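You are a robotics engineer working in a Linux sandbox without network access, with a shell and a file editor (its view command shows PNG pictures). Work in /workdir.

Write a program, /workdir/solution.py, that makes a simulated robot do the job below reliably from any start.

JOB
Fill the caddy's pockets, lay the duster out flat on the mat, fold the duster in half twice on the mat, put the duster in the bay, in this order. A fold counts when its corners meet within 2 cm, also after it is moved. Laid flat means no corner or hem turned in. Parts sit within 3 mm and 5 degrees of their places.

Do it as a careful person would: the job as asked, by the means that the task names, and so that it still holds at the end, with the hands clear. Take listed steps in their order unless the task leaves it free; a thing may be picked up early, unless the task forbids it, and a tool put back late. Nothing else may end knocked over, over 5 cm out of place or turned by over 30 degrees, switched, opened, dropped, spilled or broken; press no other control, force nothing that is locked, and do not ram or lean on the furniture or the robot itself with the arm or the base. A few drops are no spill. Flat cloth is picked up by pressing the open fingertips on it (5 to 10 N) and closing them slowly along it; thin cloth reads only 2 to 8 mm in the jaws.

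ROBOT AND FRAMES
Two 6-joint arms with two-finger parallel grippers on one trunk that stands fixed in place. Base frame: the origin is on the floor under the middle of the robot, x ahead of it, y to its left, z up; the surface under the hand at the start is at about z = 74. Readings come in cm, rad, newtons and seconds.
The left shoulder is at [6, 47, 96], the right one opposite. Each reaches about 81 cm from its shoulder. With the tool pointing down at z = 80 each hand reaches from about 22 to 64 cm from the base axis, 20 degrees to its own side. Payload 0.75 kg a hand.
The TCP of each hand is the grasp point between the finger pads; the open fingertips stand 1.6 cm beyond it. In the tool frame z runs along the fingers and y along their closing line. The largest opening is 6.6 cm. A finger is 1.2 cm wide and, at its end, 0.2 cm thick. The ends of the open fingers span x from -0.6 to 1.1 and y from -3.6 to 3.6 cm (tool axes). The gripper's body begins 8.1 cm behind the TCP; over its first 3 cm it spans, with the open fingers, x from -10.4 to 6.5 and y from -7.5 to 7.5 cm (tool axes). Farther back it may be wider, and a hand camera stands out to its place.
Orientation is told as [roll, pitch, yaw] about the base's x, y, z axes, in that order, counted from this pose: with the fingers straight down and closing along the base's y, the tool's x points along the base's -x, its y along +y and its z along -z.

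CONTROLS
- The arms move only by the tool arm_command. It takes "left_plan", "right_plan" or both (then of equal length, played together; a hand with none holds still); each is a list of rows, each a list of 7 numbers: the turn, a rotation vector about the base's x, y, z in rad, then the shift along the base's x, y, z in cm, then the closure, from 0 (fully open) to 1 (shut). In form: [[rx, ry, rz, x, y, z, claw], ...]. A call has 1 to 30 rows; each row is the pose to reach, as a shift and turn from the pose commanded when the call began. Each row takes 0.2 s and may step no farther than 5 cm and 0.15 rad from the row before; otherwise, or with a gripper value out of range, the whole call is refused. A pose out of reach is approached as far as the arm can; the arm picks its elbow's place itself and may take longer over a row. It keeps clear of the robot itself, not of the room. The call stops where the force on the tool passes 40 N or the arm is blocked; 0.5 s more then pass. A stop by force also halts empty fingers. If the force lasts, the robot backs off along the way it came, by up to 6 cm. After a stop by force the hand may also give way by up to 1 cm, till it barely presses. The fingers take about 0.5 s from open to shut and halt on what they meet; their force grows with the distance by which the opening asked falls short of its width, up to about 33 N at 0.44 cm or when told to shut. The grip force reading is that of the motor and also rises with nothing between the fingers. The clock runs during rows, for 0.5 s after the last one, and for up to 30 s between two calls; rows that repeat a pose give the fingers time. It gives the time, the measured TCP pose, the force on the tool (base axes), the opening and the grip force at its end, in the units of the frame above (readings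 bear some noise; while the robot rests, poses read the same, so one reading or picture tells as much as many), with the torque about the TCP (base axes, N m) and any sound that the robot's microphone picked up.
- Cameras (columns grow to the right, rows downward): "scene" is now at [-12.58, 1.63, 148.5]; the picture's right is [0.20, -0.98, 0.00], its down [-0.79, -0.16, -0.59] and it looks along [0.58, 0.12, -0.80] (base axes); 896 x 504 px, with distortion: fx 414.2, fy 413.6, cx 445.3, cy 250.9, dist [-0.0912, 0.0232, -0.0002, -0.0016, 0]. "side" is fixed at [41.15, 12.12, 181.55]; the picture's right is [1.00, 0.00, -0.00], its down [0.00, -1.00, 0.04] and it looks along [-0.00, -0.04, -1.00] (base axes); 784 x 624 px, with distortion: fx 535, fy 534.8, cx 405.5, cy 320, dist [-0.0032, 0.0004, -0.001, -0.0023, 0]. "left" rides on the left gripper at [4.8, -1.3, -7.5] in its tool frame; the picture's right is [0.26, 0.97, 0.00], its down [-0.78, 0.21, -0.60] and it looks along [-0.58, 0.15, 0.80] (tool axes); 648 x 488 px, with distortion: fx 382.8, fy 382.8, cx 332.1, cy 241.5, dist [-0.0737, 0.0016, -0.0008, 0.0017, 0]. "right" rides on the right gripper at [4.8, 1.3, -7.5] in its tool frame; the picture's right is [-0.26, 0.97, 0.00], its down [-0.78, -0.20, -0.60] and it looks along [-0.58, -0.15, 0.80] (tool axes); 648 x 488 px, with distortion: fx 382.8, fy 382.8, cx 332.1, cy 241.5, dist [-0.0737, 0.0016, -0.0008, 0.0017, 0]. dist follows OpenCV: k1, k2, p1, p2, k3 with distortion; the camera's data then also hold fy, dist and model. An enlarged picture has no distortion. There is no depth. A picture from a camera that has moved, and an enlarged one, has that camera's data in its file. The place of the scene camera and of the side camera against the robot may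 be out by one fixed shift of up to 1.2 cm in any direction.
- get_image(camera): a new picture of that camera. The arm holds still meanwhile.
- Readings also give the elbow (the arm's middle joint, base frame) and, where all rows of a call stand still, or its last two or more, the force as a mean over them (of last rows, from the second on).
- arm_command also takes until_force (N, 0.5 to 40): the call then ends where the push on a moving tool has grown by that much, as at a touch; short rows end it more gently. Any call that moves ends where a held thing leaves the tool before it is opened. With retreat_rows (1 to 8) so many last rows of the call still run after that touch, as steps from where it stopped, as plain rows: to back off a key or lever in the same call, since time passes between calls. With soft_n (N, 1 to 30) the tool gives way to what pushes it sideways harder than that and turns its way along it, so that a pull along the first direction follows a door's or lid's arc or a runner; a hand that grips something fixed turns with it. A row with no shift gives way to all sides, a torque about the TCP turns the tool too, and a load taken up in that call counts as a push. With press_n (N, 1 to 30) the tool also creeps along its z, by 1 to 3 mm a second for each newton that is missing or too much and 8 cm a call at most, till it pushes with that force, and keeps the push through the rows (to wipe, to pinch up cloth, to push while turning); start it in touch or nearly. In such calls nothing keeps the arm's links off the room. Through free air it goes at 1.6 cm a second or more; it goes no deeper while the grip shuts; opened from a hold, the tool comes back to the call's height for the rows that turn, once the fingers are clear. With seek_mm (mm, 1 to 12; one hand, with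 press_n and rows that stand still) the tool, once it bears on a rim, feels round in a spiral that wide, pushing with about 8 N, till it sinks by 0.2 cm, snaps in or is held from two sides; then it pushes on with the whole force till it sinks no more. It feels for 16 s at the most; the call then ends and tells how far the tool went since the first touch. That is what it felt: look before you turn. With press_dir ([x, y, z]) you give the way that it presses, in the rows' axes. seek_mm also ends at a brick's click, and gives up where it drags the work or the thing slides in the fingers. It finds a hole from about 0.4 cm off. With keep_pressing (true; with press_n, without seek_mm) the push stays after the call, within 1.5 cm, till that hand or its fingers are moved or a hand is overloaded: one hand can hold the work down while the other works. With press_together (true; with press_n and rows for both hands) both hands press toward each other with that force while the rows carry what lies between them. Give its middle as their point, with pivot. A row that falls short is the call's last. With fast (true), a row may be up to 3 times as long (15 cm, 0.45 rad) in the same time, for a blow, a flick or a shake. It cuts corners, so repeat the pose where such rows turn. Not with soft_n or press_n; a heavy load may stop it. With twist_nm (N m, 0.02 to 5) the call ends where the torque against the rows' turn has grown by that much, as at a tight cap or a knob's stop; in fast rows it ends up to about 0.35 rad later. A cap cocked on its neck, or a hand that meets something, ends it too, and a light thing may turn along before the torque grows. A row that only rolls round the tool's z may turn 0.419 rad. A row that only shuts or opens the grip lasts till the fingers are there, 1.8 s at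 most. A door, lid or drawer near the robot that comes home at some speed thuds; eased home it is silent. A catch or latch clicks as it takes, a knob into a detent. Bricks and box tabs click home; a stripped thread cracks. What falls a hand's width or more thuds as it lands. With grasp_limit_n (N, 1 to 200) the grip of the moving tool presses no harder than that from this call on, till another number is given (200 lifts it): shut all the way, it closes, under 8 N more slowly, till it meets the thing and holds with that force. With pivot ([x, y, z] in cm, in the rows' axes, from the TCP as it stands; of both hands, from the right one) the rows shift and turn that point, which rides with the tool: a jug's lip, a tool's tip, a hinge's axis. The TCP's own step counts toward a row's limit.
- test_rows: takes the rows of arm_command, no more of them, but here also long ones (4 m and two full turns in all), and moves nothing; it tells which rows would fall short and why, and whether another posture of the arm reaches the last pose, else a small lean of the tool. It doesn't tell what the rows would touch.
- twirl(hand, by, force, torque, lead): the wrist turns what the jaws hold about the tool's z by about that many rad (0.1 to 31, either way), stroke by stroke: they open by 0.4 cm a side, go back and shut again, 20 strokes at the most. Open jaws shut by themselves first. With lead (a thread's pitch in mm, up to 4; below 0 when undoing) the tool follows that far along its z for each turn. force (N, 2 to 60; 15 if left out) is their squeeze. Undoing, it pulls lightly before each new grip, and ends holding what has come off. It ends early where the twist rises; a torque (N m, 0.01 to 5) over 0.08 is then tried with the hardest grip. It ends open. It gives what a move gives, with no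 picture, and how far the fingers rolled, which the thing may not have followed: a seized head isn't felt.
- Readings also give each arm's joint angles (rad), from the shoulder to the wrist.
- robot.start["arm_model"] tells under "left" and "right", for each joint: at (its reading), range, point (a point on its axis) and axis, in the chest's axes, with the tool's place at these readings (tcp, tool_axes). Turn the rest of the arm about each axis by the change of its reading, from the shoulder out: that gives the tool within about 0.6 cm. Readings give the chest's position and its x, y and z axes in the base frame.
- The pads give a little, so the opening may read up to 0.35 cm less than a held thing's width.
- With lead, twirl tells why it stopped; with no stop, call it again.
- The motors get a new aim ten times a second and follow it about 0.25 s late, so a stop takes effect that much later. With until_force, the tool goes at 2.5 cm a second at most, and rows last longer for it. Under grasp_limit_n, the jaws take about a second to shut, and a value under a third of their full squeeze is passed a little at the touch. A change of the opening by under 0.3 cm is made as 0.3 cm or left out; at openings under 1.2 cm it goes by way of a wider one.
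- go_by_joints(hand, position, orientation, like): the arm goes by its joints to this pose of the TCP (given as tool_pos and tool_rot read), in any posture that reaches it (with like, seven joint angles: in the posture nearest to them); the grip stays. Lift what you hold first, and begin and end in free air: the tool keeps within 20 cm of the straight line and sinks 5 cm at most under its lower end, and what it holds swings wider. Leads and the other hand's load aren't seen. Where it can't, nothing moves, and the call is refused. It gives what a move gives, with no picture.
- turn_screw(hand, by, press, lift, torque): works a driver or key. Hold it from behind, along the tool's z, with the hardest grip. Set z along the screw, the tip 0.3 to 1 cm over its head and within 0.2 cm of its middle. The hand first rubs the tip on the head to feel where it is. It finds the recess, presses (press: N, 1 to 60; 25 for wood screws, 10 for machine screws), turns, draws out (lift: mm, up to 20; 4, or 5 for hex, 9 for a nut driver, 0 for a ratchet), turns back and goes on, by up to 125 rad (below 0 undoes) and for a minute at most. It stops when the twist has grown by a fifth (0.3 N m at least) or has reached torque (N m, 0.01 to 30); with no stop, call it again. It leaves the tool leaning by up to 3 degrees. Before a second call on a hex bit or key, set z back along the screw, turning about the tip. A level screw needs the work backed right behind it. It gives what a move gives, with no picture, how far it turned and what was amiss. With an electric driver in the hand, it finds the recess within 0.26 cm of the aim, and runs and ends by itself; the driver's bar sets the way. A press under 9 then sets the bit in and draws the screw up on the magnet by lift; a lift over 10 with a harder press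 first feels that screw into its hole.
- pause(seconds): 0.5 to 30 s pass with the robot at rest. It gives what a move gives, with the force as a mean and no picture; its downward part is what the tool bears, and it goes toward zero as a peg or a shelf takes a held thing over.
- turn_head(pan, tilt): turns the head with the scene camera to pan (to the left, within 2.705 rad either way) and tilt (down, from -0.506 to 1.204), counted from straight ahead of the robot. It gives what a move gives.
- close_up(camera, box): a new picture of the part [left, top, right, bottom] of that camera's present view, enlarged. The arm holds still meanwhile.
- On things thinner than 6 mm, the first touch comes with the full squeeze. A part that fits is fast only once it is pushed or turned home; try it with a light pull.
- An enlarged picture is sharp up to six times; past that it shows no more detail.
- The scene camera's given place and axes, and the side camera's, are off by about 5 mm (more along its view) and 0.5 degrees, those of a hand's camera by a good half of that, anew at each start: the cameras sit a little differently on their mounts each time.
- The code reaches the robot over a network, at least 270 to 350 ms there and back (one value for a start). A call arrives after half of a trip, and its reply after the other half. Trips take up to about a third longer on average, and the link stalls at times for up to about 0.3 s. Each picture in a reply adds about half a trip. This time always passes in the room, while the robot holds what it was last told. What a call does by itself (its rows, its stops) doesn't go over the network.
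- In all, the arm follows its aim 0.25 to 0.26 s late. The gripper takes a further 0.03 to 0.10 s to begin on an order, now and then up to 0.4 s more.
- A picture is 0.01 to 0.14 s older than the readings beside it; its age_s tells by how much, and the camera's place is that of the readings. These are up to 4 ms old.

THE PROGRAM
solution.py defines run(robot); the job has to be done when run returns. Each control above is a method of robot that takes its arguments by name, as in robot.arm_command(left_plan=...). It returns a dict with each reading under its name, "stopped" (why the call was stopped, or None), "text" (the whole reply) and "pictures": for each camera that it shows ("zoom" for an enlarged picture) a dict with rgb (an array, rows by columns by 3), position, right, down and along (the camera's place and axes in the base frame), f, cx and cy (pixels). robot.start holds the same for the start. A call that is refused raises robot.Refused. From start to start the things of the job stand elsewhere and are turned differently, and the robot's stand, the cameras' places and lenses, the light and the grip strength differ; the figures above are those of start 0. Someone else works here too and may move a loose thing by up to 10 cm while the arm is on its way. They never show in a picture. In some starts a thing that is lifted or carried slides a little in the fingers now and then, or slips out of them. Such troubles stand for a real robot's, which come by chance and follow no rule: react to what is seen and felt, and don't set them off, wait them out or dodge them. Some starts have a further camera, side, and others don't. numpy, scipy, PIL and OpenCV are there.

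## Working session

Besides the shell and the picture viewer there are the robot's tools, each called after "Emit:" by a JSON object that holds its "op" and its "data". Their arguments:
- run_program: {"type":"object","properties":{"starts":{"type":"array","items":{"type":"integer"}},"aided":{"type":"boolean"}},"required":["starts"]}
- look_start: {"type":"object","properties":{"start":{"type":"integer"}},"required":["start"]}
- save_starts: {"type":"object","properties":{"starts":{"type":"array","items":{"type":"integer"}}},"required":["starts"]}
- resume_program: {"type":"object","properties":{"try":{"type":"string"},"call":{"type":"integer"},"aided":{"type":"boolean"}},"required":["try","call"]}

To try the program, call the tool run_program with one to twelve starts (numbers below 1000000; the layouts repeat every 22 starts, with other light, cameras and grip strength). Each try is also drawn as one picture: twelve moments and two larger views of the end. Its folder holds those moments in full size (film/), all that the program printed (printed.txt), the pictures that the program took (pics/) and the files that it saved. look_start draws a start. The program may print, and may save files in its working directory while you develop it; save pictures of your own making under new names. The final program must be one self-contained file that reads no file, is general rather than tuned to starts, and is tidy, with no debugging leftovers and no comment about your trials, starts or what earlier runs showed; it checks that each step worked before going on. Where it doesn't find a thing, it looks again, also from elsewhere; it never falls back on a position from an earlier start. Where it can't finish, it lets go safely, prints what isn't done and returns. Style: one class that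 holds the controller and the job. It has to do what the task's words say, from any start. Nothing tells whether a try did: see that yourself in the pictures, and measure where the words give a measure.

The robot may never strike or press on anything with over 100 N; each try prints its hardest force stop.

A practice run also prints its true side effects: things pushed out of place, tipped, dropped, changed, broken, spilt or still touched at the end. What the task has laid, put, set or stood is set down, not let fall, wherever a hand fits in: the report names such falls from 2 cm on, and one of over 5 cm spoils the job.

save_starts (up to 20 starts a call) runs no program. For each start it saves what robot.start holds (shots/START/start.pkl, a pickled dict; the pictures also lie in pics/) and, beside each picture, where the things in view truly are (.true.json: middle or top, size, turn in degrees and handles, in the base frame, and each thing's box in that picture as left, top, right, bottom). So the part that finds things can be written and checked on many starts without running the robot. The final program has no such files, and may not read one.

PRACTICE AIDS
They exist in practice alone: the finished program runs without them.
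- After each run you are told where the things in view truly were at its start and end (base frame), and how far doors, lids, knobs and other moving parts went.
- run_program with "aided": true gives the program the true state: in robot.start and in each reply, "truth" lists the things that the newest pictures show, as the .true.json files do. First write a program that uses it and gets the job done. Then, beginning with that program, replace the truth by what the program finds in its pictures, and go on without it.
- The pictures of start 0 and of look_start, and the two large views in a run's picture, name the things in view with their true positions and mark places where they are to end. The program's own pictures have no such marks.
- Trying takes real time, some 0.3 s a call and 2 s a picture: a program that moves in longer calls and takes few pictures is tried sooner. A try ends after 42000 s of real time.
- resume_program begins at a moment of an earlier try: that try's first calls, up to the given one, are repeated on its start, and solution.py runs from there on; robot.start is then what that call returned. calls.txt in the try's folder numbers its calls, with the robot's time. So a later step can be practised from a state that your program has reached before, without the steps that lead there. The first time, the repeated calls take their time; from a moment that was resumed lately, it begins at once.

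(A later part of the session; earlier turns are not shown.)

```bash
cd /workdir; cat src/e_caddy.py; cat src/b_cloth.py
```

```text
    # ------------------------------------------------------------ finding the parts

    def pocket_pose(self, part):
        return placed(self.caddy, [*part.pocket, FLOOR]), self.caddy[1]

    def is_seated(self, part):
        if part.name not in self.found:
            return False
        away, angle = mismatch(part, self.found[part.name], self.pocket_pose(part))
        return away < 0.45 and angle < 0.09

    def locate_caddy(self):
        """Find the caddy with the scene camera. The picture that shows it, or None."""
        for half in ([25, 26], [32, 50]):
            view = self.scene(np.vstack([at_height(square(self.mat.centre + [-1, -36], half), z) for z in (0, 9)]))
            fit = fit_caddy(view, self.caddy, 0.6) if self.caddy else None
            if fit is None or fit.quality < 0.4:
                fit = find_caddy(view, self.mat)
            if fit.quality > 0.3:
                self.caddy = fit.pose
                return view
        return None

    def recognise(self, view, hints):
        """Look in a picture for the missing parts: in their pockets, at their hints, standing, or fallen."""
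        for part in (part for part in PARTS if part.name not in self.found):
            best = fit_part(view, part, self.pocket_pose(part), 0.5, sunk=RIM)
            if part.name in hints:
                best = preferring(best, fit_part(view, part, hints[part.name], 0.8))
            expected = best
            for fallen in (False, True):
                if best.quality < 0.5:
                    best = preferring(best, find_part(view, part, self.mat, fallen))
            if best.quality < 0.4:
                best = preferring(best, fit_part(view, part, best.pose, 1.0, LOOSE))
            if best.quality > (0.3 if best is expected else 0.42):
                self.found[part.name] = best.pose
            elif best.quality > 0.25:
                hints.setdefault(part.name, best.pose)

    def viewpoint(self, hand, spot):
        """A pose from which the hand's camera has a free view of a spot on the bench, or None."""
        arm = self.arms[hand]
        for lean in sorted(np.arange(-0.6, 0.8, 0.1), key=abs):
            axes = tool_axes(heading(spot[:2] - arm.shoulder[:2]), lean)
            place = at_height(spot, 2.0) - axes @ (HAND_CAMERA + [-9, 0, 29])
            if place[2] > TABLE + 14 and reaches(arm, place, axes) and self.is_clear(place, axes, FULL_GAP):
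                return place, axes
        return None

    def survey(self):
        """Find the caddy and the parts, with the hand's camera where the scene camera leaves a doubt."""
        view = self.locate_caddy()
        if view is None:
            return False
        hints, self.found = self.found, {}
        self.recognise(view, hints)
        hints.update({name: self.found.pop(name) for name in self.doubted if name in self.found})
        self.doubted.clear()
        spots = [pose[0] for name, pose in hints.items() if name not in self.found]
        spots += [self.mat.centre + [x, y] for y in (-26, -54, 2) for x in (-18, -6, 6, 17)]
        if len(self.found) < len(PARTS):
            for pose in filter(None, (self.viewpoint(RIGHT, spot) for spot in spots)):
                self.move(RIGHT, *pose, FULL_GAP, speed=22, rest=3)
                self.recognise(self.glance(RIGHT), hints)
                if len(self.found) == len(PARTS):
                    break
            self.park(RIGHT)
        return True

    # ------------------------------------------------------------ planning

    def blocks(self, besides=None):
        """All that stands on the bench, as blocks (pose, half widths, height)."""
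        parts = [part for part in PARTS if part.name in self.found and part is not besides]
        return [(self.found[part.name], part.half, part.height) for part in parts] + caddy_blocks(self.caddy)

    def room(self, pose, gap, blocks):
        """How far the gripper keeps from the blocks; below zero where it can't be at all."""
        points = body(*pose, gap)
        return clearance(points, blocks) if self.is_clear(*pose, gap) and points[:, 2].min() > TABLE + 0.1 else -1.0

    def pose_cost(self, hand, pose, gap, blocks):
        """How awkward a pose is for the arm and among the blocks; infinite if it won't do."""
        arm = self.arms[hand]
        room = self.room(pose, gap, blocks) if reaches(arm, *pose, 1.5) else -1.0
        if room < 0.15 or not reaches(arm, pose[0] + 3 * UP, pose[1]):
            return np.inf
        stretch = norm(pose[0] - arm.hand * pose[1][:, 2] - arm.shoulder)
        return (np.arccos(np.clip(-pose[1][2, 2], -1, 1)) + 0.6 * max(1.6 - room, 0) ** 2
                + 0.08 * max(stretch - 55, 0) + 0.5 * max(0.6 - inverse(arm, *pose)[4], 0))

    def can_approach(self, hand, pose, gap):
        start = pose[0] + drawn_back(pose), pose[1]
        return reaches(self.arms[hand], *start, 0.5) and self.is_clear(*start, gap)

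    def plan_move(self, hand, part, targets, rim=0.0, skews=(0.0,)):
        """The easiest grip that takes the part from where it is to one of the target poses, or None.

        With skews the fingers may also close askew on a box, and turn it into line.
        """
        blocks, source, best = self.blocks(part), self.found[part.name], None
        for grip, width in grips(part):
            gap = min(width + 2.2, FULL_GAP)
            put, target = min(((self.pose_cost(hand, joined(target, grip), width + 1.0, blocks), target)
                               for target in targets), key=itemgetter(0))
            for spin, skew in product(spins(part), skews if put < np.inf else ()):
                take = joined((spin[0], about_z(skew) @ spin[1]), grip)
                cost = put + 2 * abs(skew) + self.pose_cost(hand, joined(source, take), gap, blocks)
                if cost < (best.cost if best else np.inf) and self.can_approach(hand, joined(source, take), gap):
                    best = Bag(hand=hand, part=part, take=take, grip=grip, width=width, gap=gap, target=target,
                               rim=rim, cost=cost, held=None)
        return best

    def plan_seating(self, part):
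        return self.plan_move(RIGHT, part, [joined(self.pocket_pose(part), spin) for spin in spins(part)], RIM - FLOOR)

    def plan_aside(self, hand, part):
        """A move to a free spot near the right arm: upright if that can be, else turned so that it can."""
        if self.handled[part.name] > 2:
            return None
        spots = self.mat.centre + np.mgrid[-14:13:2.0, -29:-5:2.0].reshape(2, -1).T
        shoulder, pose = self.arms[RIGHT].shoulder[:2], self.found[part.name]
        crowd = cdist(spots, [other[0][:2] for other in self.found.values()]).min(1)
        free = block_distance(within(self.caddy, at_height(spots, 1.0)), CADDY_HALF, CADDY_HEIGHT)
        costs = 0.25 * np.abs(norm(spots - shoulder) - 42) + np.maximum(32 - spots[:, 0], 0) - np.minimum(crowd, 12)
        spots = spots[np.argsort(costs + 100 * ((free < 5) | (crowd < 6)))][:40:8]
        options = [(at_height(spot, 0.0), np.eye(3)) for spot in spots]
        if pose[1][2, 2] < 0.5:
            turned = [about_z(heading(shoulder - spot) - heading(pose[1][:, 2])) @ pose[1] for spot in spots]
            options += [(at_height(spot, pose[0][2] - TABLE) - part.height / 2 * axes[:, 2], axes)
                        for spot, axes in zip(spots, turned)]
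        skews = np.linspace(-0.6, 0.6, 7) if len(part.half) > 1 else (0.0,)
        plans = (self.plan_move(hand, part, [joined(option, spin) for spin in spins(part, option[1][2, 2] > 0.5)],
                                skews=skews) for option in options)
        return next(filter(None, plans), None)

    def plan_next(self, loose):
        """Seat a part, front row first; or else set it, or a part in its way, where it can be gripped."""
        row = [part for part in loose if part.pocket[0] == loose[0].pocket[0]]
        places = [pose[0] for part in row for pose in (self.found[part.name], self.pocket_pose(part))]
        nearness = {part.name: norm(places - self.found[part.name][0]).min() for part in loose[len(row):]}
        others = sorted((part for part in loose if nearness.get(part.name, 99) < 14), key=lambda p: nearness[p.name])
        plans = chain(map(self.plan_seating, row), (self.plan_aside(RIGHT, part) for part in row + others),
                      (self.plan_aside(LEFT, part) for part in row), map(self.plan_seating, loose[len(row):]))
        return next(filter(None, plans), None)

    # ------------------------------------------------------------ moving the parts

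    def ferry(self, hand, path, gap, blocks, load=np.zeros((0, 3))):
        """Go up, across and down into a path, as low as the hand and its load stay clear."""
        start, points = self.goal(hand), np.vstack([hull_of(gap), load])
        for level in np.arange(max(start[0][2], path[0][0][2]), TABLE + 60, 1.0):
            ends = [(np.r_[place[:2], level], axes, gap) for place, axes in (start, path[0])]
            rows = [row[hand] for row in rows_between(self.arms, *({hand: end} for end in ends), 2.0, 0.2, 2)]
            if level > TABLE + 22 or all(self.is_clear(*row) and placed(row, points)[:, 2].min() > TABLE + 2.5
                                         and clearance(placed(row, points), blocks) > 2.5 for row in rows):
                break
        return self.travel({hand: [ends[0][:2], (), ends[1], (), *path]}, speed=16, rest=2)

    def holds_part(self, plan):
        return -0.6 < self.opening(plan.hand) - plan.width < 0.3

    def pick(self, plan):
        """Look at the part from close by, grip it, and note how it sits in the tool. True if it is held."""
        hand, part, source = plan.hand, plan.part, self.found[plan.part.name]
        pose = joined(source, plan.take)
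        back = drawn_back(pose)
        if not self.ferry(hand, [(pose[0] + back, pose[1])], plan.gap, self.blocks()):
            return False
        for share, reach in ((0.45, 1.6), (0.0, 0.8)):
            view = self.glance(hand)
            fit = fit_part(view, part, source, reach)
            if fit.quality < 0.4:
                fit = preferring(fit, fit_part(view, part, source, reach, LOOSE))
            self.note(f"  see {fit.quality:.2f} {fit.pose[0] - source[0]}")
            if fit.quality < 0.25 or norm(fit.pose[0] - source[0]) > reach:
                return False
            source = self.found[part.name] = fit.pose
            if len(part.half) > 1 and source[1][2, 2] < 0.5 and shows_blank_top(view, part, source):
                self.found[part.name] = joined(source, (part.height * UP, about_y(np.pi)))
                return False
            pose = joined(source, plan.take)
            if self.room(pose, plan.gap, self.blocks(part)) < -0.4:
                return False
            if not self.steer(hand, (pose[0] + share * back, pose[1]), speed=10):
                return False
        for _ in range(3):
            miss = self.pose(hand)[0] - pose[0]
            if miss[2] < -0.3:
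                command = self.making_up(hand, pose)
                self.travel({hand: [(command[0] + 0.3 * back, command[1]), (), command]}, speed=8, rest=1)
            elif norm(miss) > 0.2:
                self.steer(hand, pose)
        place, axes = joined(undone(self.pose(hand)), source)
        planned = undone(plan.grip)[1]
        pitch = np.cross(planned[:, 2], axes[:, 2])[1]
        plan.held = place * [1, 0, 1], about_y(pitch) @ planned
        self.move(hand, gap=0.0, rest=2)
        return self.holds_part(plan)

    def check_hold(self, plan, view):
        """See how the part sits in the fingers now, as it may have slid. True while it is held."""
        tool = self.pose(plan.hand)
        pose, closing = joined(tool, plan.held), tool[1][:, 1]
        frame = np.stack([np.cross(closing, pose[1][:, 2]), closing, pose[1][:, 2]], 1)
        fit = preferring(*(fit_part(view, plan.part, pose, 0.5, free, frame) for free in (GRIPPED, SLID)))
        if fit.quality < 0.4:
            starts = [(pose[0] - drop * UP, turn(swing * closing) @ pose[1])
                      for drop in (0, 0.8, 1.6) for swing in (-0.2, 0, 0.2)]
            fit = preferring(fit, max((fit_part(view, plan.part, start, 0.8, SLID, frame) for start in starts), key=QUALITY))
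        self.note(f"  held {fit.quality:.2f} {(fit.pose[0] - pose[0]) @ frame} {np.degrees(turn_of(fit.pose[1] @ pose[1].T) @ frame)[1]:.1f}")
        if fit.quality > 0.3:
            plan.held = joined(undone(tool), fit.pose)
        return self.holds_part(plan)

    def line_up(self, plan, target):
        """Bring the held part to a pose in free air. How far its foot was off to the side at first."""
        hand, misses = plan.hand, []
        for _ in range(4):
            now = joined(self.pose(hand), plan.held)
            misses.append(norm((now[0] - target[0])[:2]))
            self.note(f"    miss {now[0] - target[0]} {np.degrees(turn_of(now[1] @ target[1].T))}")
            if misses[-1] < 0.09 and abs(now[0][2] - target[0][2]) < 0.25 and mismatch(plan.part, now, target)[1] < 0.02:
                break
            command = self.making_up(hand, joined(target, undone(plan.held)))
            self.travel({hand: run_up(self.arms[hand], *command)}, speed=8, rest=1)
        return misses[0]

    def lower(self, plan, height):
        """Sink the held part's foot to this height. How far short of it the foot stays."""
        def short():
            return joined(self.pose(plan.hand), plan.held)[0][2] - height

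        self.shift(plan.hand, -short() * UP, speed=4, rest=1)
        self.note(f"  lower {short():.2f} F {self.state[plan.hand + '_wrist_force']}")
        return short()

    def put(self, plan, target, rim):
        """Carry the held part over its target, line it up by sight, and set it down. True once it stands."""
        hand, caddy, hover = plan.hand, self.caddy, (rim + 0.6) * UP
        place, axes = joined(target, undone(plan.held))
        path, load = run_up(self.arms[hand], place + hover + 1.2 * UP, axes), placed(plan.held, plan.part.points[::7])
        if not self.ferry(hand, path, 0.0, self.blocks(plan.part), load):
            return False
        for nudge in 0.16 * np.array([[0, 0, 0], [0, 0, 0], [1, 0, 0], [-1, 0, 0], [0, 1, 0], [0, -1, 0]]):
            for _ in range(3):
                view = self.glance(hand)
                if not self.check_hold(plan, view):
                    return False
                if rim:
                    fit = max((fit_caddy(view, caddy, reach, LEVEL) for reach in (0.4, 1.0)), key=QUALITY)
                    self.note(f"  caddy {fit.quality:.2f} {fit.pose[0] - caddy[0]}")
                    if fit.quality < 0.14 or norm(fit.pose[0] - caddy[0]) > 1.5:
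                        return False
                    target, caddy = joined(fit.pose, joined(undone(caddy), target)), fit.pose
                if self.line_up(plan, (target[0] + hover + nudge, target[1])) < 0.15 or not rim:
                    break
            fingers = within(plan.held, hull_of(plan.width)[:8])[:, 2].min()
            seat = np.clip(rim - fingers, -0.15, 0.8)
            if not rim or self.lower(plan, target[0][2] + rim - 0.7) < 0.4:
                if self.lower(plan, target[0][2] + seat) < min(0.7, 1.1 - seat):
                    return self.holds_part(plan)
            self.travel({hand: run_up(self.arms[hand], self.goal(hand)[0] + hover + UP, self.goal(hand)[1])}, speed=8)
        return False

    def move_part(self, plan):
        """Carry out a plan. A part that can't be put in its place goes back to where it was."""
        hand, part = plan.hand, plan.part
        self.handled[part.name] += not plan.rim
        if self.pick(plan):
            source = joined(self.pose(hand), plan.held)
            if self.put(plan, plan.target, plan.rim):
                self.found[part.name] = plan.target
            elif self.holds_part(plan):
                self.put(plan, source, 0.0)
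        else:
            self.doubted.add(part.name)
        gaps = (min(plan.width + spare, FULL_GAP) for spare in (2.2, 1.6))
        roomy = (gap for gap in gaps if self.room(self.pose(hand), gap, self.blocks(part)) > 0.2)
        self.move(hand, gap=max(next(roomy, plan.width + 1.0), self.gap[hand]), rest=1)
        self.park(hand)

    def fill_caddy(self):
        """Seat the parts one by one, looking anew before each. True once all sit in their pockets."""
        for _ in range(4 * len(PARTS)):
            if not self.survey():
                return False
            loose = [part for part in PARTS if part.name in self.found and not self.is_seated(part)]
            plan = self.plan_next(loose) if loose else None
            if plan is None:
                break
            self.move_part(plan)
        return all(map(self.is_seated, PARTS))


# ---------------------------------------------------------------- the duster

CLOTH = 29.3
OUTLINE_STEP = 0.25
CORNER_WEIGHTS = [4.0, 0.8, -0.9, -3.0, -2.0, 1.9, -3.2]


def yellowness(view):
    red, green, blue = np.moveaxis(colours(view).smooth, -1, 0)
    return (np.minimum(red, green) - blue - 1.5 * np.maximum(0.68 * red - green, 0)) / (red + green + blue + 25)


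def find_duster(view, mat):
    """The largest yellow patch on the bench, as an even, counter-clockwise outline on the table."""
    score = yellowness(view)
    bench = np.zeros(score.shape, np.uint8)
    rim = np.linspace(square(mat.centre, [25, 62]), np.roll(square(mat.centre, [25, 62]), -1, 0), 12, axis=1)
    cv2.fillPoly(bench, [project(view, at_height(rim.reshape(-1, 2), 1.0)).astype(np.int32)], 1)
    labels, count = ndimage.label((score > 0.16) & (bench > 0))
    if not count:
        return None
    patch = labels == np.bincount(labels[labels > 0]).argmax()
    mask = ndimage.binary_dilation(patch, iterations=4) & (score > 0.45 * np.median(score[patch]))
    pixels = max(cv2.findContours(mask.astype(np.uint8), cv2.RETR_EXTERNAL, cv2.CHAIN_APPROX_NONE)[0], key=len)[:, 0]
    spots = ndimage.gaussian_filter1d(on_level(view, pixels, 0.2)[:, :2], 1.5, axis=0, mode="wrap")
    area = cv2.contourArea(spots.astype(np.float32), True)
    if abs(area) < 60:
        return None
    spots = np.vstack([spots, spots[:1]])[::int(np.sign(area))]
    run = np.r_[0, np.cumsum(norm(np.diff(spots, axis=0)))]
    outline = np.stack([np.interp(np.arange(0, run[-1], OUTLINE_STEP), run, row) for row in spots.T], -1)
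    moments = cv2.moments(outline.astype(np.float32))
    return Bag(outline=outline, area=abs(area), view=view, whole=bool(in_picture(view, pixels).all()),
               centre=np.array([moments["m10"], moments["m01"]]) / moments["m00"])


def depth_in(outline, points):
    """How far plane points lie inside an outline; below zero outside."""
    flat = np.reshape(points, (-1, 2))
    distances = cdist(flat, outline)
    nearest = distances.argmin(1)
    inward = across(np.roll(outline, -2, 0) - np.roll(outline, 2, 0))[nearest]
    return (distances.min(1) * np.sign(np.sum((flat - outline[nearest]) * inward, -1))).reshape(np.shape(points)[:-1])


def bends(outline, reach):
    """How far the outline turns left at each point, between chords of this length."""
    steps = int(round(reach / OUTLINE_STEP))
    before, after = outline - np.roll(outline, steps, 0), np.roll(outline, -steps, 0) - outline
    return np.arctan2(np.sum(across(before) * after, -1), np.sum(before * after, -1))


def bulge(outline, first, last):
    """How far the outline strays from its chord between two of its points."""
    run = np.roll(outline, -first, 0)[:(last - first) % len(outline) + 1]
    return float(np.abs((run - run[0]) @ across(unit(run[-1] - run[0]))).max())


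def cloth_near(duster, spot, radius, step):
    """Pixels of the cloth round a spot, clear of its outline."""
    offsets = np.mgrid[-radius:radius:step, -radius:radius:step].reshape(2, -1).T
    points = spot + offsets[norm(offsets) < radius]
    depth = depth_in(duster.outline, points)
    return project(duster.view, at_height(points[depth >= min(0.35, depth.max())], 0.2))


def outline_tips(duster, laid):
    """The points of the outline, each with the odds that it is one of the duster's own corners.

    A corner is crisp and evenly lit, and lies far from where the duster was last held. The end of
    a fold is blunt, has a grey sheen, or has an inner edge running into it.
    """
    outline, smooth = duster.outline, colours(duster.view).smooth
    light = cv2.GaussianBlur(np.log(smooth[..., 0] + smooth[..., 1] + 10), (0, 0), 0.6)
    slope, yellow = np.hypot(*np.gradient(light)), yellowness(duster.view)
    whole = cloth_near(duster, duster.centre, 20, 0.7)
    plain_slope, plain_yellow = (np.median(sample(image, whole, 0)) for image in (slope, yellow))
    trailing = np.zeros(len(outline)) if laid is None else cdist(outline, np.linspace(*laid, 30)).min(1)
    fine, middle = bends(outline, 0.5), bends(outline, 2.0)
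    sharp = bends(outline, 0.75) + middle
    tips = []
    for index in np.nonzero((sharp == ndimage.maximum_filter1d(sharp, 19, mode="wrap")) & (middle > 0.5))[0]:
        close, wide = (cloth_near(duster, outline[index], radius, 0.2) for radius in (2.0, 4.0))
        rough = np.ptp(np.percentile(sample(light, wide, 0), [3, 97]))
        signs = [min(fine[index], 1.3), min(middle[index], 1.6),
                 np.log(np.percentile(sample(slope, close, 0), 97) / plain_slope + 0.01),
                 1 - np.percentile(sample(yellow, close, 0), 5) / plain_yellow, rough,
                 trailing[index] / max(trailing.max(), 1), 1]
        tips.append(Bag(index=int(index), spot=outline[index], rough=rough, signs=signs,
                        odds=float(1 / (1 + np.exp(-np.dot(CORNER_WEIGHTS, signs))))))
    return tips


def pair_merit(duster, a, b):
    """What a pass from two tips is worth: most when they are the ends of one hem."""
    length = norm(a.spot - b.spot)
    strays = min(bulge(duster.outline, a.index, b.index), bulge(duster.outline, b.index, a.index))
    hem = np.exp(-(strays / 2.0) ** 2) * min(length / 27, 1) ** 2 * (length < CLOTH + 2)
    both, neither = a.odds * b.odds, (1 - a.odds) * (1 - b.odds)
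    return (both * (0.85 + 0.15 * hem if length < CLOTH + 2 else 0.55)
            + (1 - both - neither) * (0.3 + 0.4 * hem) + neither * 0.15)


def fit_rectangle(outline):
    """The rectangle that follows most of an outline, and how far the outline strays from it."""
    centre, size, angle = cv2.minAreaRect(outline.astype(np.float32))
    yaw = wrap(np.radians(angle), np.pi / 2)
    size = size if abs(wrap(np.radians(angle), np.pi)) <= np.pi / 4 else size[::-1]

    def outside(a):
        return (np.abs((outline - a[:2]) @ about_z(a[4])[:2, :2]) - a[2:4]).max(1)

    a = least_squares(outside, np.r_[centre, np.array(size) / 2, yaw], loss="soft_l1", f_scale=0.15).x
    ideal = square(a[:2], a[2:4], a[4])
    corners = np.array([outline[(outline @ toward(a[4] + (k + 0.5) * np.pi / 2)).argmax()] for k in range(4)])
    return Bag(centre=a[:2], size=2 * a[2:4], yaw=a[4], corners=corners, blunt=norm(corners - ideal),
               stray=float(np.abs(outside(a)).max()))


def has_shape(shape, depth, width, within):
    """Whether a fitted rectangle is a whole one of about this size along x and along y."""
    return bool(np.abs(shape.size - [depth, width]).max() < within and shape.stray < within
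                and shape.blunt.max() < 1.3 * within)


def turned_in(shape):
    """Which corner of an otherwise flat duster has its tip turned in, or None."""
    flat = np.abs(shape.size - CLOTH).max() < 1.3 and shape.stray < 2.6
    return int(shape.blunt.argmax()) if flat and 1.5 < shape.blunt.max() < 3.3 else None
```

```bash
cd /workdir; cat dev/dbg.py dev/cl3.py dev/pa.py dev/build.py dev/rep.py dev/states.py dev/last.py; cat solution.py
```

```text
import sys,time,pickle,os
from job import *
np.set_printoptions(precision=2, suppress=True, linewidth=200)
cv2.setNumThreads(1)
class Dbg(CaddyJob):
    def __init__(s,robot):
        s.out=open('log.txt','w'); s.n=0; s.t0=time.time(); s.truth={}; s.log=[]; s.tag=None
        st=robot.start
        if 'arm_model' not in st:
            s.robot=robot; return
        s.keep(st); super().__init__(robot)
    def keep(s,r):
        for t in r.get('truth') or []: s.truth[t['name']]=t
    def call(s,c,**k):
        r=super().call(c,**k); s.n+=1; s.keep(r)
        if r.get('stopped') and 'until_force' not in k: s.note('   STOPPED '+str(r['stopped']))
        if c in('get_image','close_up'):
            P=next(iter(r['pictures'].values()))
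            s.log.append(dict(n=s.n,cam=k['camera'],tag=s.tag,pic={a:b for a,b in P.items() if a!='rgb'},read={a:b for a,b in s.state.items() if a not in('pictures','text','truth')},truth=dict(s.truth),fix=s.scene_fix,arms={h:Bag(**vars(a)) for h,a in s.arms.items()},mat=s.mat,gap=dict(s.gap)))
            pickle.dump(s.log,open('log.pkl','wb'))
        return r
    def note(s,*a): print(f"[{s.n}|p{len(s.log)}|t{s.state['t']:.0f}|r{time.time()-s.t0:.0f}]",*a,file=s.out,flush=True)
    def show(s,tag,*hs):
        s.note(tag,*(f"{h[0]}: p={s.pose(h)[0]} e={s.pose(h)[0]-s.goal(h)[0]} F={s.state[h+'_wrist_force']} o={s.opening(h)} g={s.state[h+'_grasp_force']}" for h in hs))
    def side(s,pts):
        w=s.frame['side']; px=project(w,pts).reshape(-1,2); size=np.array(w.rgb.shape[1::-1])
        lo=np.clip(px.min(0),0,size-40); hi=np.clip(px.max(0),lo+39,size)
        return s.grab('side',[int(v) for v in np.r_[lo,hi]])
    def save(s,name=None):
        d={k:v for k,v in vars(s).items() if k not in('robot','out','log','shots')}
        pickle.dump(d,open(name or f'state{s.n}.pkl','wb')); s.note('saved state')
    def restore(s,name):
        st=s.robot.start; vars(s).update(pickle.load(open(name,'rb'))); s.t0=time.time(); s.shots={h:[] for h in SIDE}
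    def off(s):
        "table frame minus true frame, at the mat"
        return np.r_[s.mat.centre-np.array(s.truth['mat']['top'][:2]),0]
    def to_table(s,P):
        P=np.array(P,float); m=np.array(s.truth['mat']['top']); return (P-m)@about_z(s.mat.yaw).T+at_height(s.mat.centre,0.)
    def dus(s,tag=''):
        d=s.truth['duster']; s.note('duster',tag,d['own_corners'],'open',d['lies_open'],'top',d['top_z']); return s.to_table(d['own_corners'])
def box(c,r,h=0.):
    return at_height(np.array(c)[:2]+r*np.array([[1,1],[1,-1],[-1,1],[-1,-1.]]),h)
def loadlog(run):
    import glob
    run=sorted(glob.glob(f'/workdir/runs/{run}' if 'start' in run else f'/workdir/runs/{run}*'))[0]
    log=pickle.load(open(run+'/log.pkl','rb')); fs=[f for f in sorted(glob.glob(run+'/pics/*.png'),key=lambda f:int(os.path.basename(f).split('_')[0])) if not os.path.basename(f).startswith('000')]
    for e,f in zip(log,fs): e['file']=f
    return log
def getview(e):
    v=view_of({**e['pic'],'rgb':cv2.imread(e['file'])[:,:,::-1].copy()}); h=e['cam']
    if h=='scene': return posed(v,v.place+e['fix'][1],e['fix'][0]@v.axes)
    if h=='side': return v
    return hand_view(e['arms'][h],Bag(view=v,reading=getread(e,h)))
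def getread(e,h): return np.array(e['read'][h+'_tool_pos']),Rotation.from_euler('xyz',e['read'][h+'_tool_rot']).as_matrix()@DOWNWARD
def getpose(e,h): return true_pose(e['arms'][h],*getread(e,h))
def totable(e,P):
    m=np.array(e['truth']['mat']['top']); return (np.array(P,float)-m)@about_z(e['mat'].yaw).T+at_height(e['mat'].centre,0.)
L,R_=LEFT,RIGHT
def start_no(): 
    import re
    return int(re.search(r'start(\d+)',os.getcwd()).group(1))
def setup(j):
    f=f'/workdir/cache/{start_no()}.pkl'; os.makedirs('/workdir/cache',exist_ok=True)
    j.park(L,R_)
    if os.path.exists(f):
        j.mat,j.scene_fix,errs,j.frame['scene']=pickle.load(open(f,'rb')); j.call('turn_head',pan=-0.1,tilt=0.9)
        for h in SIDE: j.arms[h].errors=errs[h]
    else:
        assert j.find_table()
        for h in (R_,L):
            j.tag='cal'; ok=j.calibrate(h); a=j.arms[h].errors
            j.note(h,ok,len(j.shots[h]),'%.2f'%j.refit_arm(h),np.degrees(a[:6]),a[6:12],np.degrees(a[12:])); j.park(h)
        j.frame['scene'].maps.clear()
        pickle.dump((j.mat,j.scene_fix,{h:j.arms[h].errors for h in SIDE},j.frame['scene']),open(f,'wb'))
    j.tag=None
def guarded(cls,body):
    def run(robot):
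        import traceback
        j=cls(robot)
        try: body(j)
        except Exception: traceback.print_exc(file=j.out); j.out.flush(); print('EXC')
    return run
from dbg import *
import job
class D3(Dbg):
    def play(s,rows,o):
        ok=super().play(rows,o)
        if 'short' in s.state['text']: s.note('   SHORT',' | '.join(l for l in s.state['text'].split('\n') if 'short' in l)[:300])
        return ok
    def take_up(s,hs):
        super().take_up(hs); s.note('  up',*[f"{h[0]} {s.tip(h)} o={s.opening(h)} g={s.state[h+'_grasp_force']}" for h in hs])
    def come_down(s,poses,*a):
        super().come_down(poses,*a)
        for h,(p,R) in poses.items(): s.plan.setdefault(h,p+tip_offset(R)); s.plan.setdefault(h+'y',R[:,1])
        s.dump()
        s.note('  at',*[f"{h[0]} e={s.pose(h)[0]-p} lean={np.degrees(np.arcsin(-R[2,0])):.0f} F={s.state[h+'_wrist_force'][2]}" for h,(p,R) in poses.items()])
    def smooth_out(s,hs,*a):
        s.note('  down',*[f"{h[0]} {s.tip(h)} o={s.opening(h)}" for h in hs]); super().smooth_out(hs,*a)
    def pull_taut(s,*a):
        w=super().pull_taut(*a); s.note('  width %.1f'%w); return w
    def best_pair(s,*a):
        b=super().best_pair(*a); s.note('pair',b and (round(b.merit,2),b.way)); return b
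    def see_duster(s):
        d=super().see_duster(); s.plan={}; s.log[-1]['plan']=s.plan; s.log[-1]['laid']=s.laid; s.log[-1]['tag']='duster'; s.dump()
        r=fit_rectangle(d.outline); t=s.truth.get('duster'); x=''
        if t:
            C=np.array(t['own_corners']); D=norm(C[:,None]-C[None]); x=f'true {t["lies_open"]} top {t["top_z"]-74:.1f} {[round(float(D[i,k]),1) for i,k in((0,1),(1,2),(2,3),(3,0),(0,2),(1,3))]}'
        s.note(f'LOOK {d.area/CLOTH**2:.2f} at',r.centre-s.mat.centre,r.size,'%.0f'%np.degrees(r.yaw),r.blunt,'%.2f'%r.stray,x); s.save(f's{s.n}.pkl'); return d
    def dump(s): pickle.dump(s.log,open('log.pkl','wb'))
    def save(s,name):
        for v in s.frame.values(): v.maps.clear()
        pickle.dump({k:v for k,v in vars(s).items() if k not in('robot','out','log','shots')},open(name,'wb'))
    def cloth_loop(s,n,folds=0):
        for k in range(n):
            d=s.see_duster(); r=fit_rectangle(d.outline)
            if folds==2 and r.size.max()<19: break
            if folds>=1 and has_shape(r,CLOTH/2,CLOTH,1.5): s.note('FOLD2'); s.fold_across(r); folds=2; continue
            p=s.first_fold_pinches(r)
            if p: s.note('FOLD1'); s.fold_lengthwise(p); folds=1; continue
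            folds=0; s.open_further(d,s.laid is None)
        else: s.see_duster()
from cl3 import *
TN=dict(zip([p.name for p in PARTS],['small screw pot','spare push switch','spare lock relay','fuse case','pocket torch','pocket line tester','lens cleaner bottle']))
class P3(D3):
    def tr(s,p):
        t=s.truth.get(TN[p.name]); return t and f"true {s.to_table(t['centre'])[:2]} foot {t['foot_top_z'][0]-74:.1f} yaw {t['yaw']} tilt {t['tilt']}"
    def survey(s):
        s.tag='survey'; ok=super().survey(); s.log[-1]['found']=dict(s.found); s.log[-1]['caddy']=s.caddy; s.dump(); s.save(f's{s.n}.pkl')
        s.note('SURVEY',''.join('S' if s.is_seated(p) else '-' if p.name not in s.found else 'u' if s.found[p.name][1][2,2]>.9 else 'F' for p in PARTS),s.caddy and s.caddy[0][:2])
        for p in PARTS:
            t=s.truth.get(TN[p.name])
            if t and (p.name not in s.found or t['tilt']>3 or norm(placed(s.found[p.name],p.height/2*UP)-s.to_table(t['centre']))>.3): s.note('   !!',p.name,s.found.get(p.name,[0])[0],s.tr(p))
        return ok
    def move_part(s,pl):
        s.note('MOVE',pl.part.name,pl.hand,'seat' if pl.rim else 'aside',f'cost {pl.cost:.1f} lean {np.degrees(np.arcsin(-pl.grip[1][2,0])):.0f} w {pl.width}',s.found[pl.part.name][0][:2],pl.target[0][:2]); s.tag='pick '+pl.part.name; super().move_part(pl)
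    def pick(s,pl):
        h=super().pick(pl); s.note('  picked',h,pl.held and pl.held[0]-undone(pl.grip)[0],s.opening(pl.hand),s.tr(pl.part)); s.tag='put '+pl.part.name; return h
    def check_hold(s,pl,v):
        held=pl.held; h=super().check_hold(pl,v); s.log[-1].update(held=held,held2=pl.held,caddy=s.caddy,hand=pl.hand); s.dump(); return h
    def put(s,pl,*a):
        ok=super().put(pl,*a); s.note('  put',ok,s.opening(pl.hand)); return ok
    def recognise(s,v,h):
        old=set(s.found); super().recognise(v,h)
        if s.log[-1]['cam']!='scene': s.note('  handlook',set(s.found)-old)
import glob
src=''.join(open(f).read() for f in sorted(glob.glob('/workdir/src/[a-z]_*.py')))
open('/workdir/dev/job.py','w').write(src)
import sys,glob,re
for r in sorted(glob.glob(f'/workdir/runs/{sys.argv[1]}*')):
    print('==',r.split('/')[-1]); L=open(r+'/log.txt').read().split('\n'); out=[]
    for l in L:
        h,_,t=l.partition('] '); t=t.strip(); n=h[1:].split('|')[0]
        if t.startswith('MOVE'): w=t.split(); k=w.index('cost'); out.append(f"\n {n} {w[k-3]} {w[k-2][0]} {w[k-1]} L{w[k+3]}:"); 
        elif t.startswith('miss'): out.append('m')
        elif t.startswith('held'): out.append('h'+t.split()[1][1:])
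        elif t.startswith('caddy'): out.append('c'+t.split()[1][1:])
        elif t.startswith('see'): out.append('s'+t.split()[1][1:])
        elif t.startswith('lower'): out.append('v'+t.split()[1])
        elif t.startswith('picked'): out.append('P'+t.split()[1][0])
        elif t.startswith('put'): out.append('='+t.split()[1][0])
        elif t.startswith('SURVEY'): out.append('['+t.split()[1]+']')
        elif t.startswith(('!!','STOPPED','SHORT','DONE','handlook','right','left')): out.append('{'+t[:110]+'}'+(h.split('|')[2] if t.startswith('DONE') else ''))
        elif not l.startswith('[') and l: out.append('\n'+l[:160])
    print(' '.join(out).replace('m m','mm').replace('m m','mm'))
import sys,glob; sys.path.insert(0,'/workdir/dev')
from dbg import *
def tile(e,n=250,s=4.6,label=''):
    v=getview(e); d=find_duster(v,e['mat']); c=d.centre if d else e['mat'].centre; g=(np.arange(n)-n/2)/s
    P=np.stack(np.broadcast_arrays(c[0]-g[:,None],c[1]-g[None,:],74.2),-1)
    im=np.nan_to_num(sample(cv2.GaussianBlur(v.rgb,(0,0),1.),project(v,P))).astype(np.uint8)[:,:,::-1].copy()
    px=lambda q:(int(n/2-(q[1]-c[1])*s),int(n/2-(q[0]-c[0])*s))
    if 'duster' in e['truth']:
        for k,q in enumerate(totable(e,e['truth']['duster']['own_corners'])):
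            p=px(on_level(v,project(v,np.array(q)),.2)); cv2.circle(im,p,2,(0,0,255),-1); cv2.putText(im,str(k),p,0,.4,(0,0,255),1)
    if d:
        for t in outline_tips(d,e.get('laid')): cv2.circle(im,px(t.spot),int(1+8*t.odds),(255,255,255),1)
    pl=e.get('plan',{})
    for h,col in((L,(255,0,0)),(R_,(255,0,255))):
        if h in pl: cv2.line(im,px(pl[h]+2.25*pl[h+'y']),px(pl[h]-2.25*pl[h+'y']),col,2)
    cv2.putText(im,f"{label} n{e['n']} {d.area/858 if d else 0:.2f}",(3,14),0,.45,(0,0,0),3); cv2.putText(im,f"{label} n{e['n']} {d.area/858 if d else 0:.2f}",(3,14),0,.45,(255,255,255),1)
    return im
if __name__=='__main__':
    num=sys.argv[1] if sys.argv[1]!='last' else os.path.basename(sorted(glob.glob('/workdir/runs/*'))[-1])[:3]
    cols=int(sys.argv[2]); n=1680//cols; rows=[]; a=int(sys.argv[3]) if len(sys.argv)>3 else 0
    for run in sorted(glob.glob(f'/workdir/runs/{num}*')):
        run=os.path.basename(run); ims=[tile(e,n,n/50,run[9:]) for e in [e for e in loadlog(run) if e['tag']=='duster'][a:a+cols]]
        rows.append(np.hstack(ims+[np.zeros((n,n,3),np.uint8)]*(cols-len(ims))))
    cv2.imwrite('/workdir/v/s.png',np.vstack(rows))
import sys,glob,os; sys.path.insert(0,'/workdir/dev')
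from sheet import sheet
import subprocess
run=sorted(glob.glob('/workdir/runs/*'))[-1]; n=int(sys.argv[1]); cols=int(sys.argv[2]) if len(sys.argv)>2 else 4
print(subprocess.getoutput(f'date; cut -c1-330 {run}/log.txt'))
fs=sorted(glob.glob(run+'/pics/*.png'),key=lambda f:int(os.path.basename(f).split('_')[0]))[-n:]
sheet(fs,'/workdir/v/s.png',cols,1560//cols)
import sys; sys.path.insert(0,'/workdir/dev')
from ear import *
class X(E3):
    def blocks(s,b=None): return [((np.array([0,0,0.]),np.eye(3)),np.array([1.,1]),1.)]
    def work_centre(s,m=True): return super().work_centre(True)
    def pull_taut(s,*a):
        w=super().pull_taut(*a); s.glance(R_); s.scene(); s.dus('hang'); s.note(s.opening(L),s.opening(R_),s.tip(R_)); return w
    def straddle(s,h,*a):
        super().straddle(h,*a); s.glance(h); s.dus('straddled')
def body(j):
    j.restore('/workdir/runs/031_start11/flip.pkl'); j.state=j.robot.start; j.plan={}; j.log=[]
    d=j.see_duster(); j.tag='ear'; C=j.dus(); r=fit_rectangle(d.outline); k=norm(r.corners-C[1][:2]).argmin(); o=toward(r.yaw+(k+.5)*np.pi/2); c=C[1][:2]+2.8*o
    r.centre=r.centre+c-square(r.centre,r.size/2,r.yaw)[k]
    j.note(j.turn_out(d,r,k)); j.see_duster(); j.dus()
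run=guarded(X,body)
```

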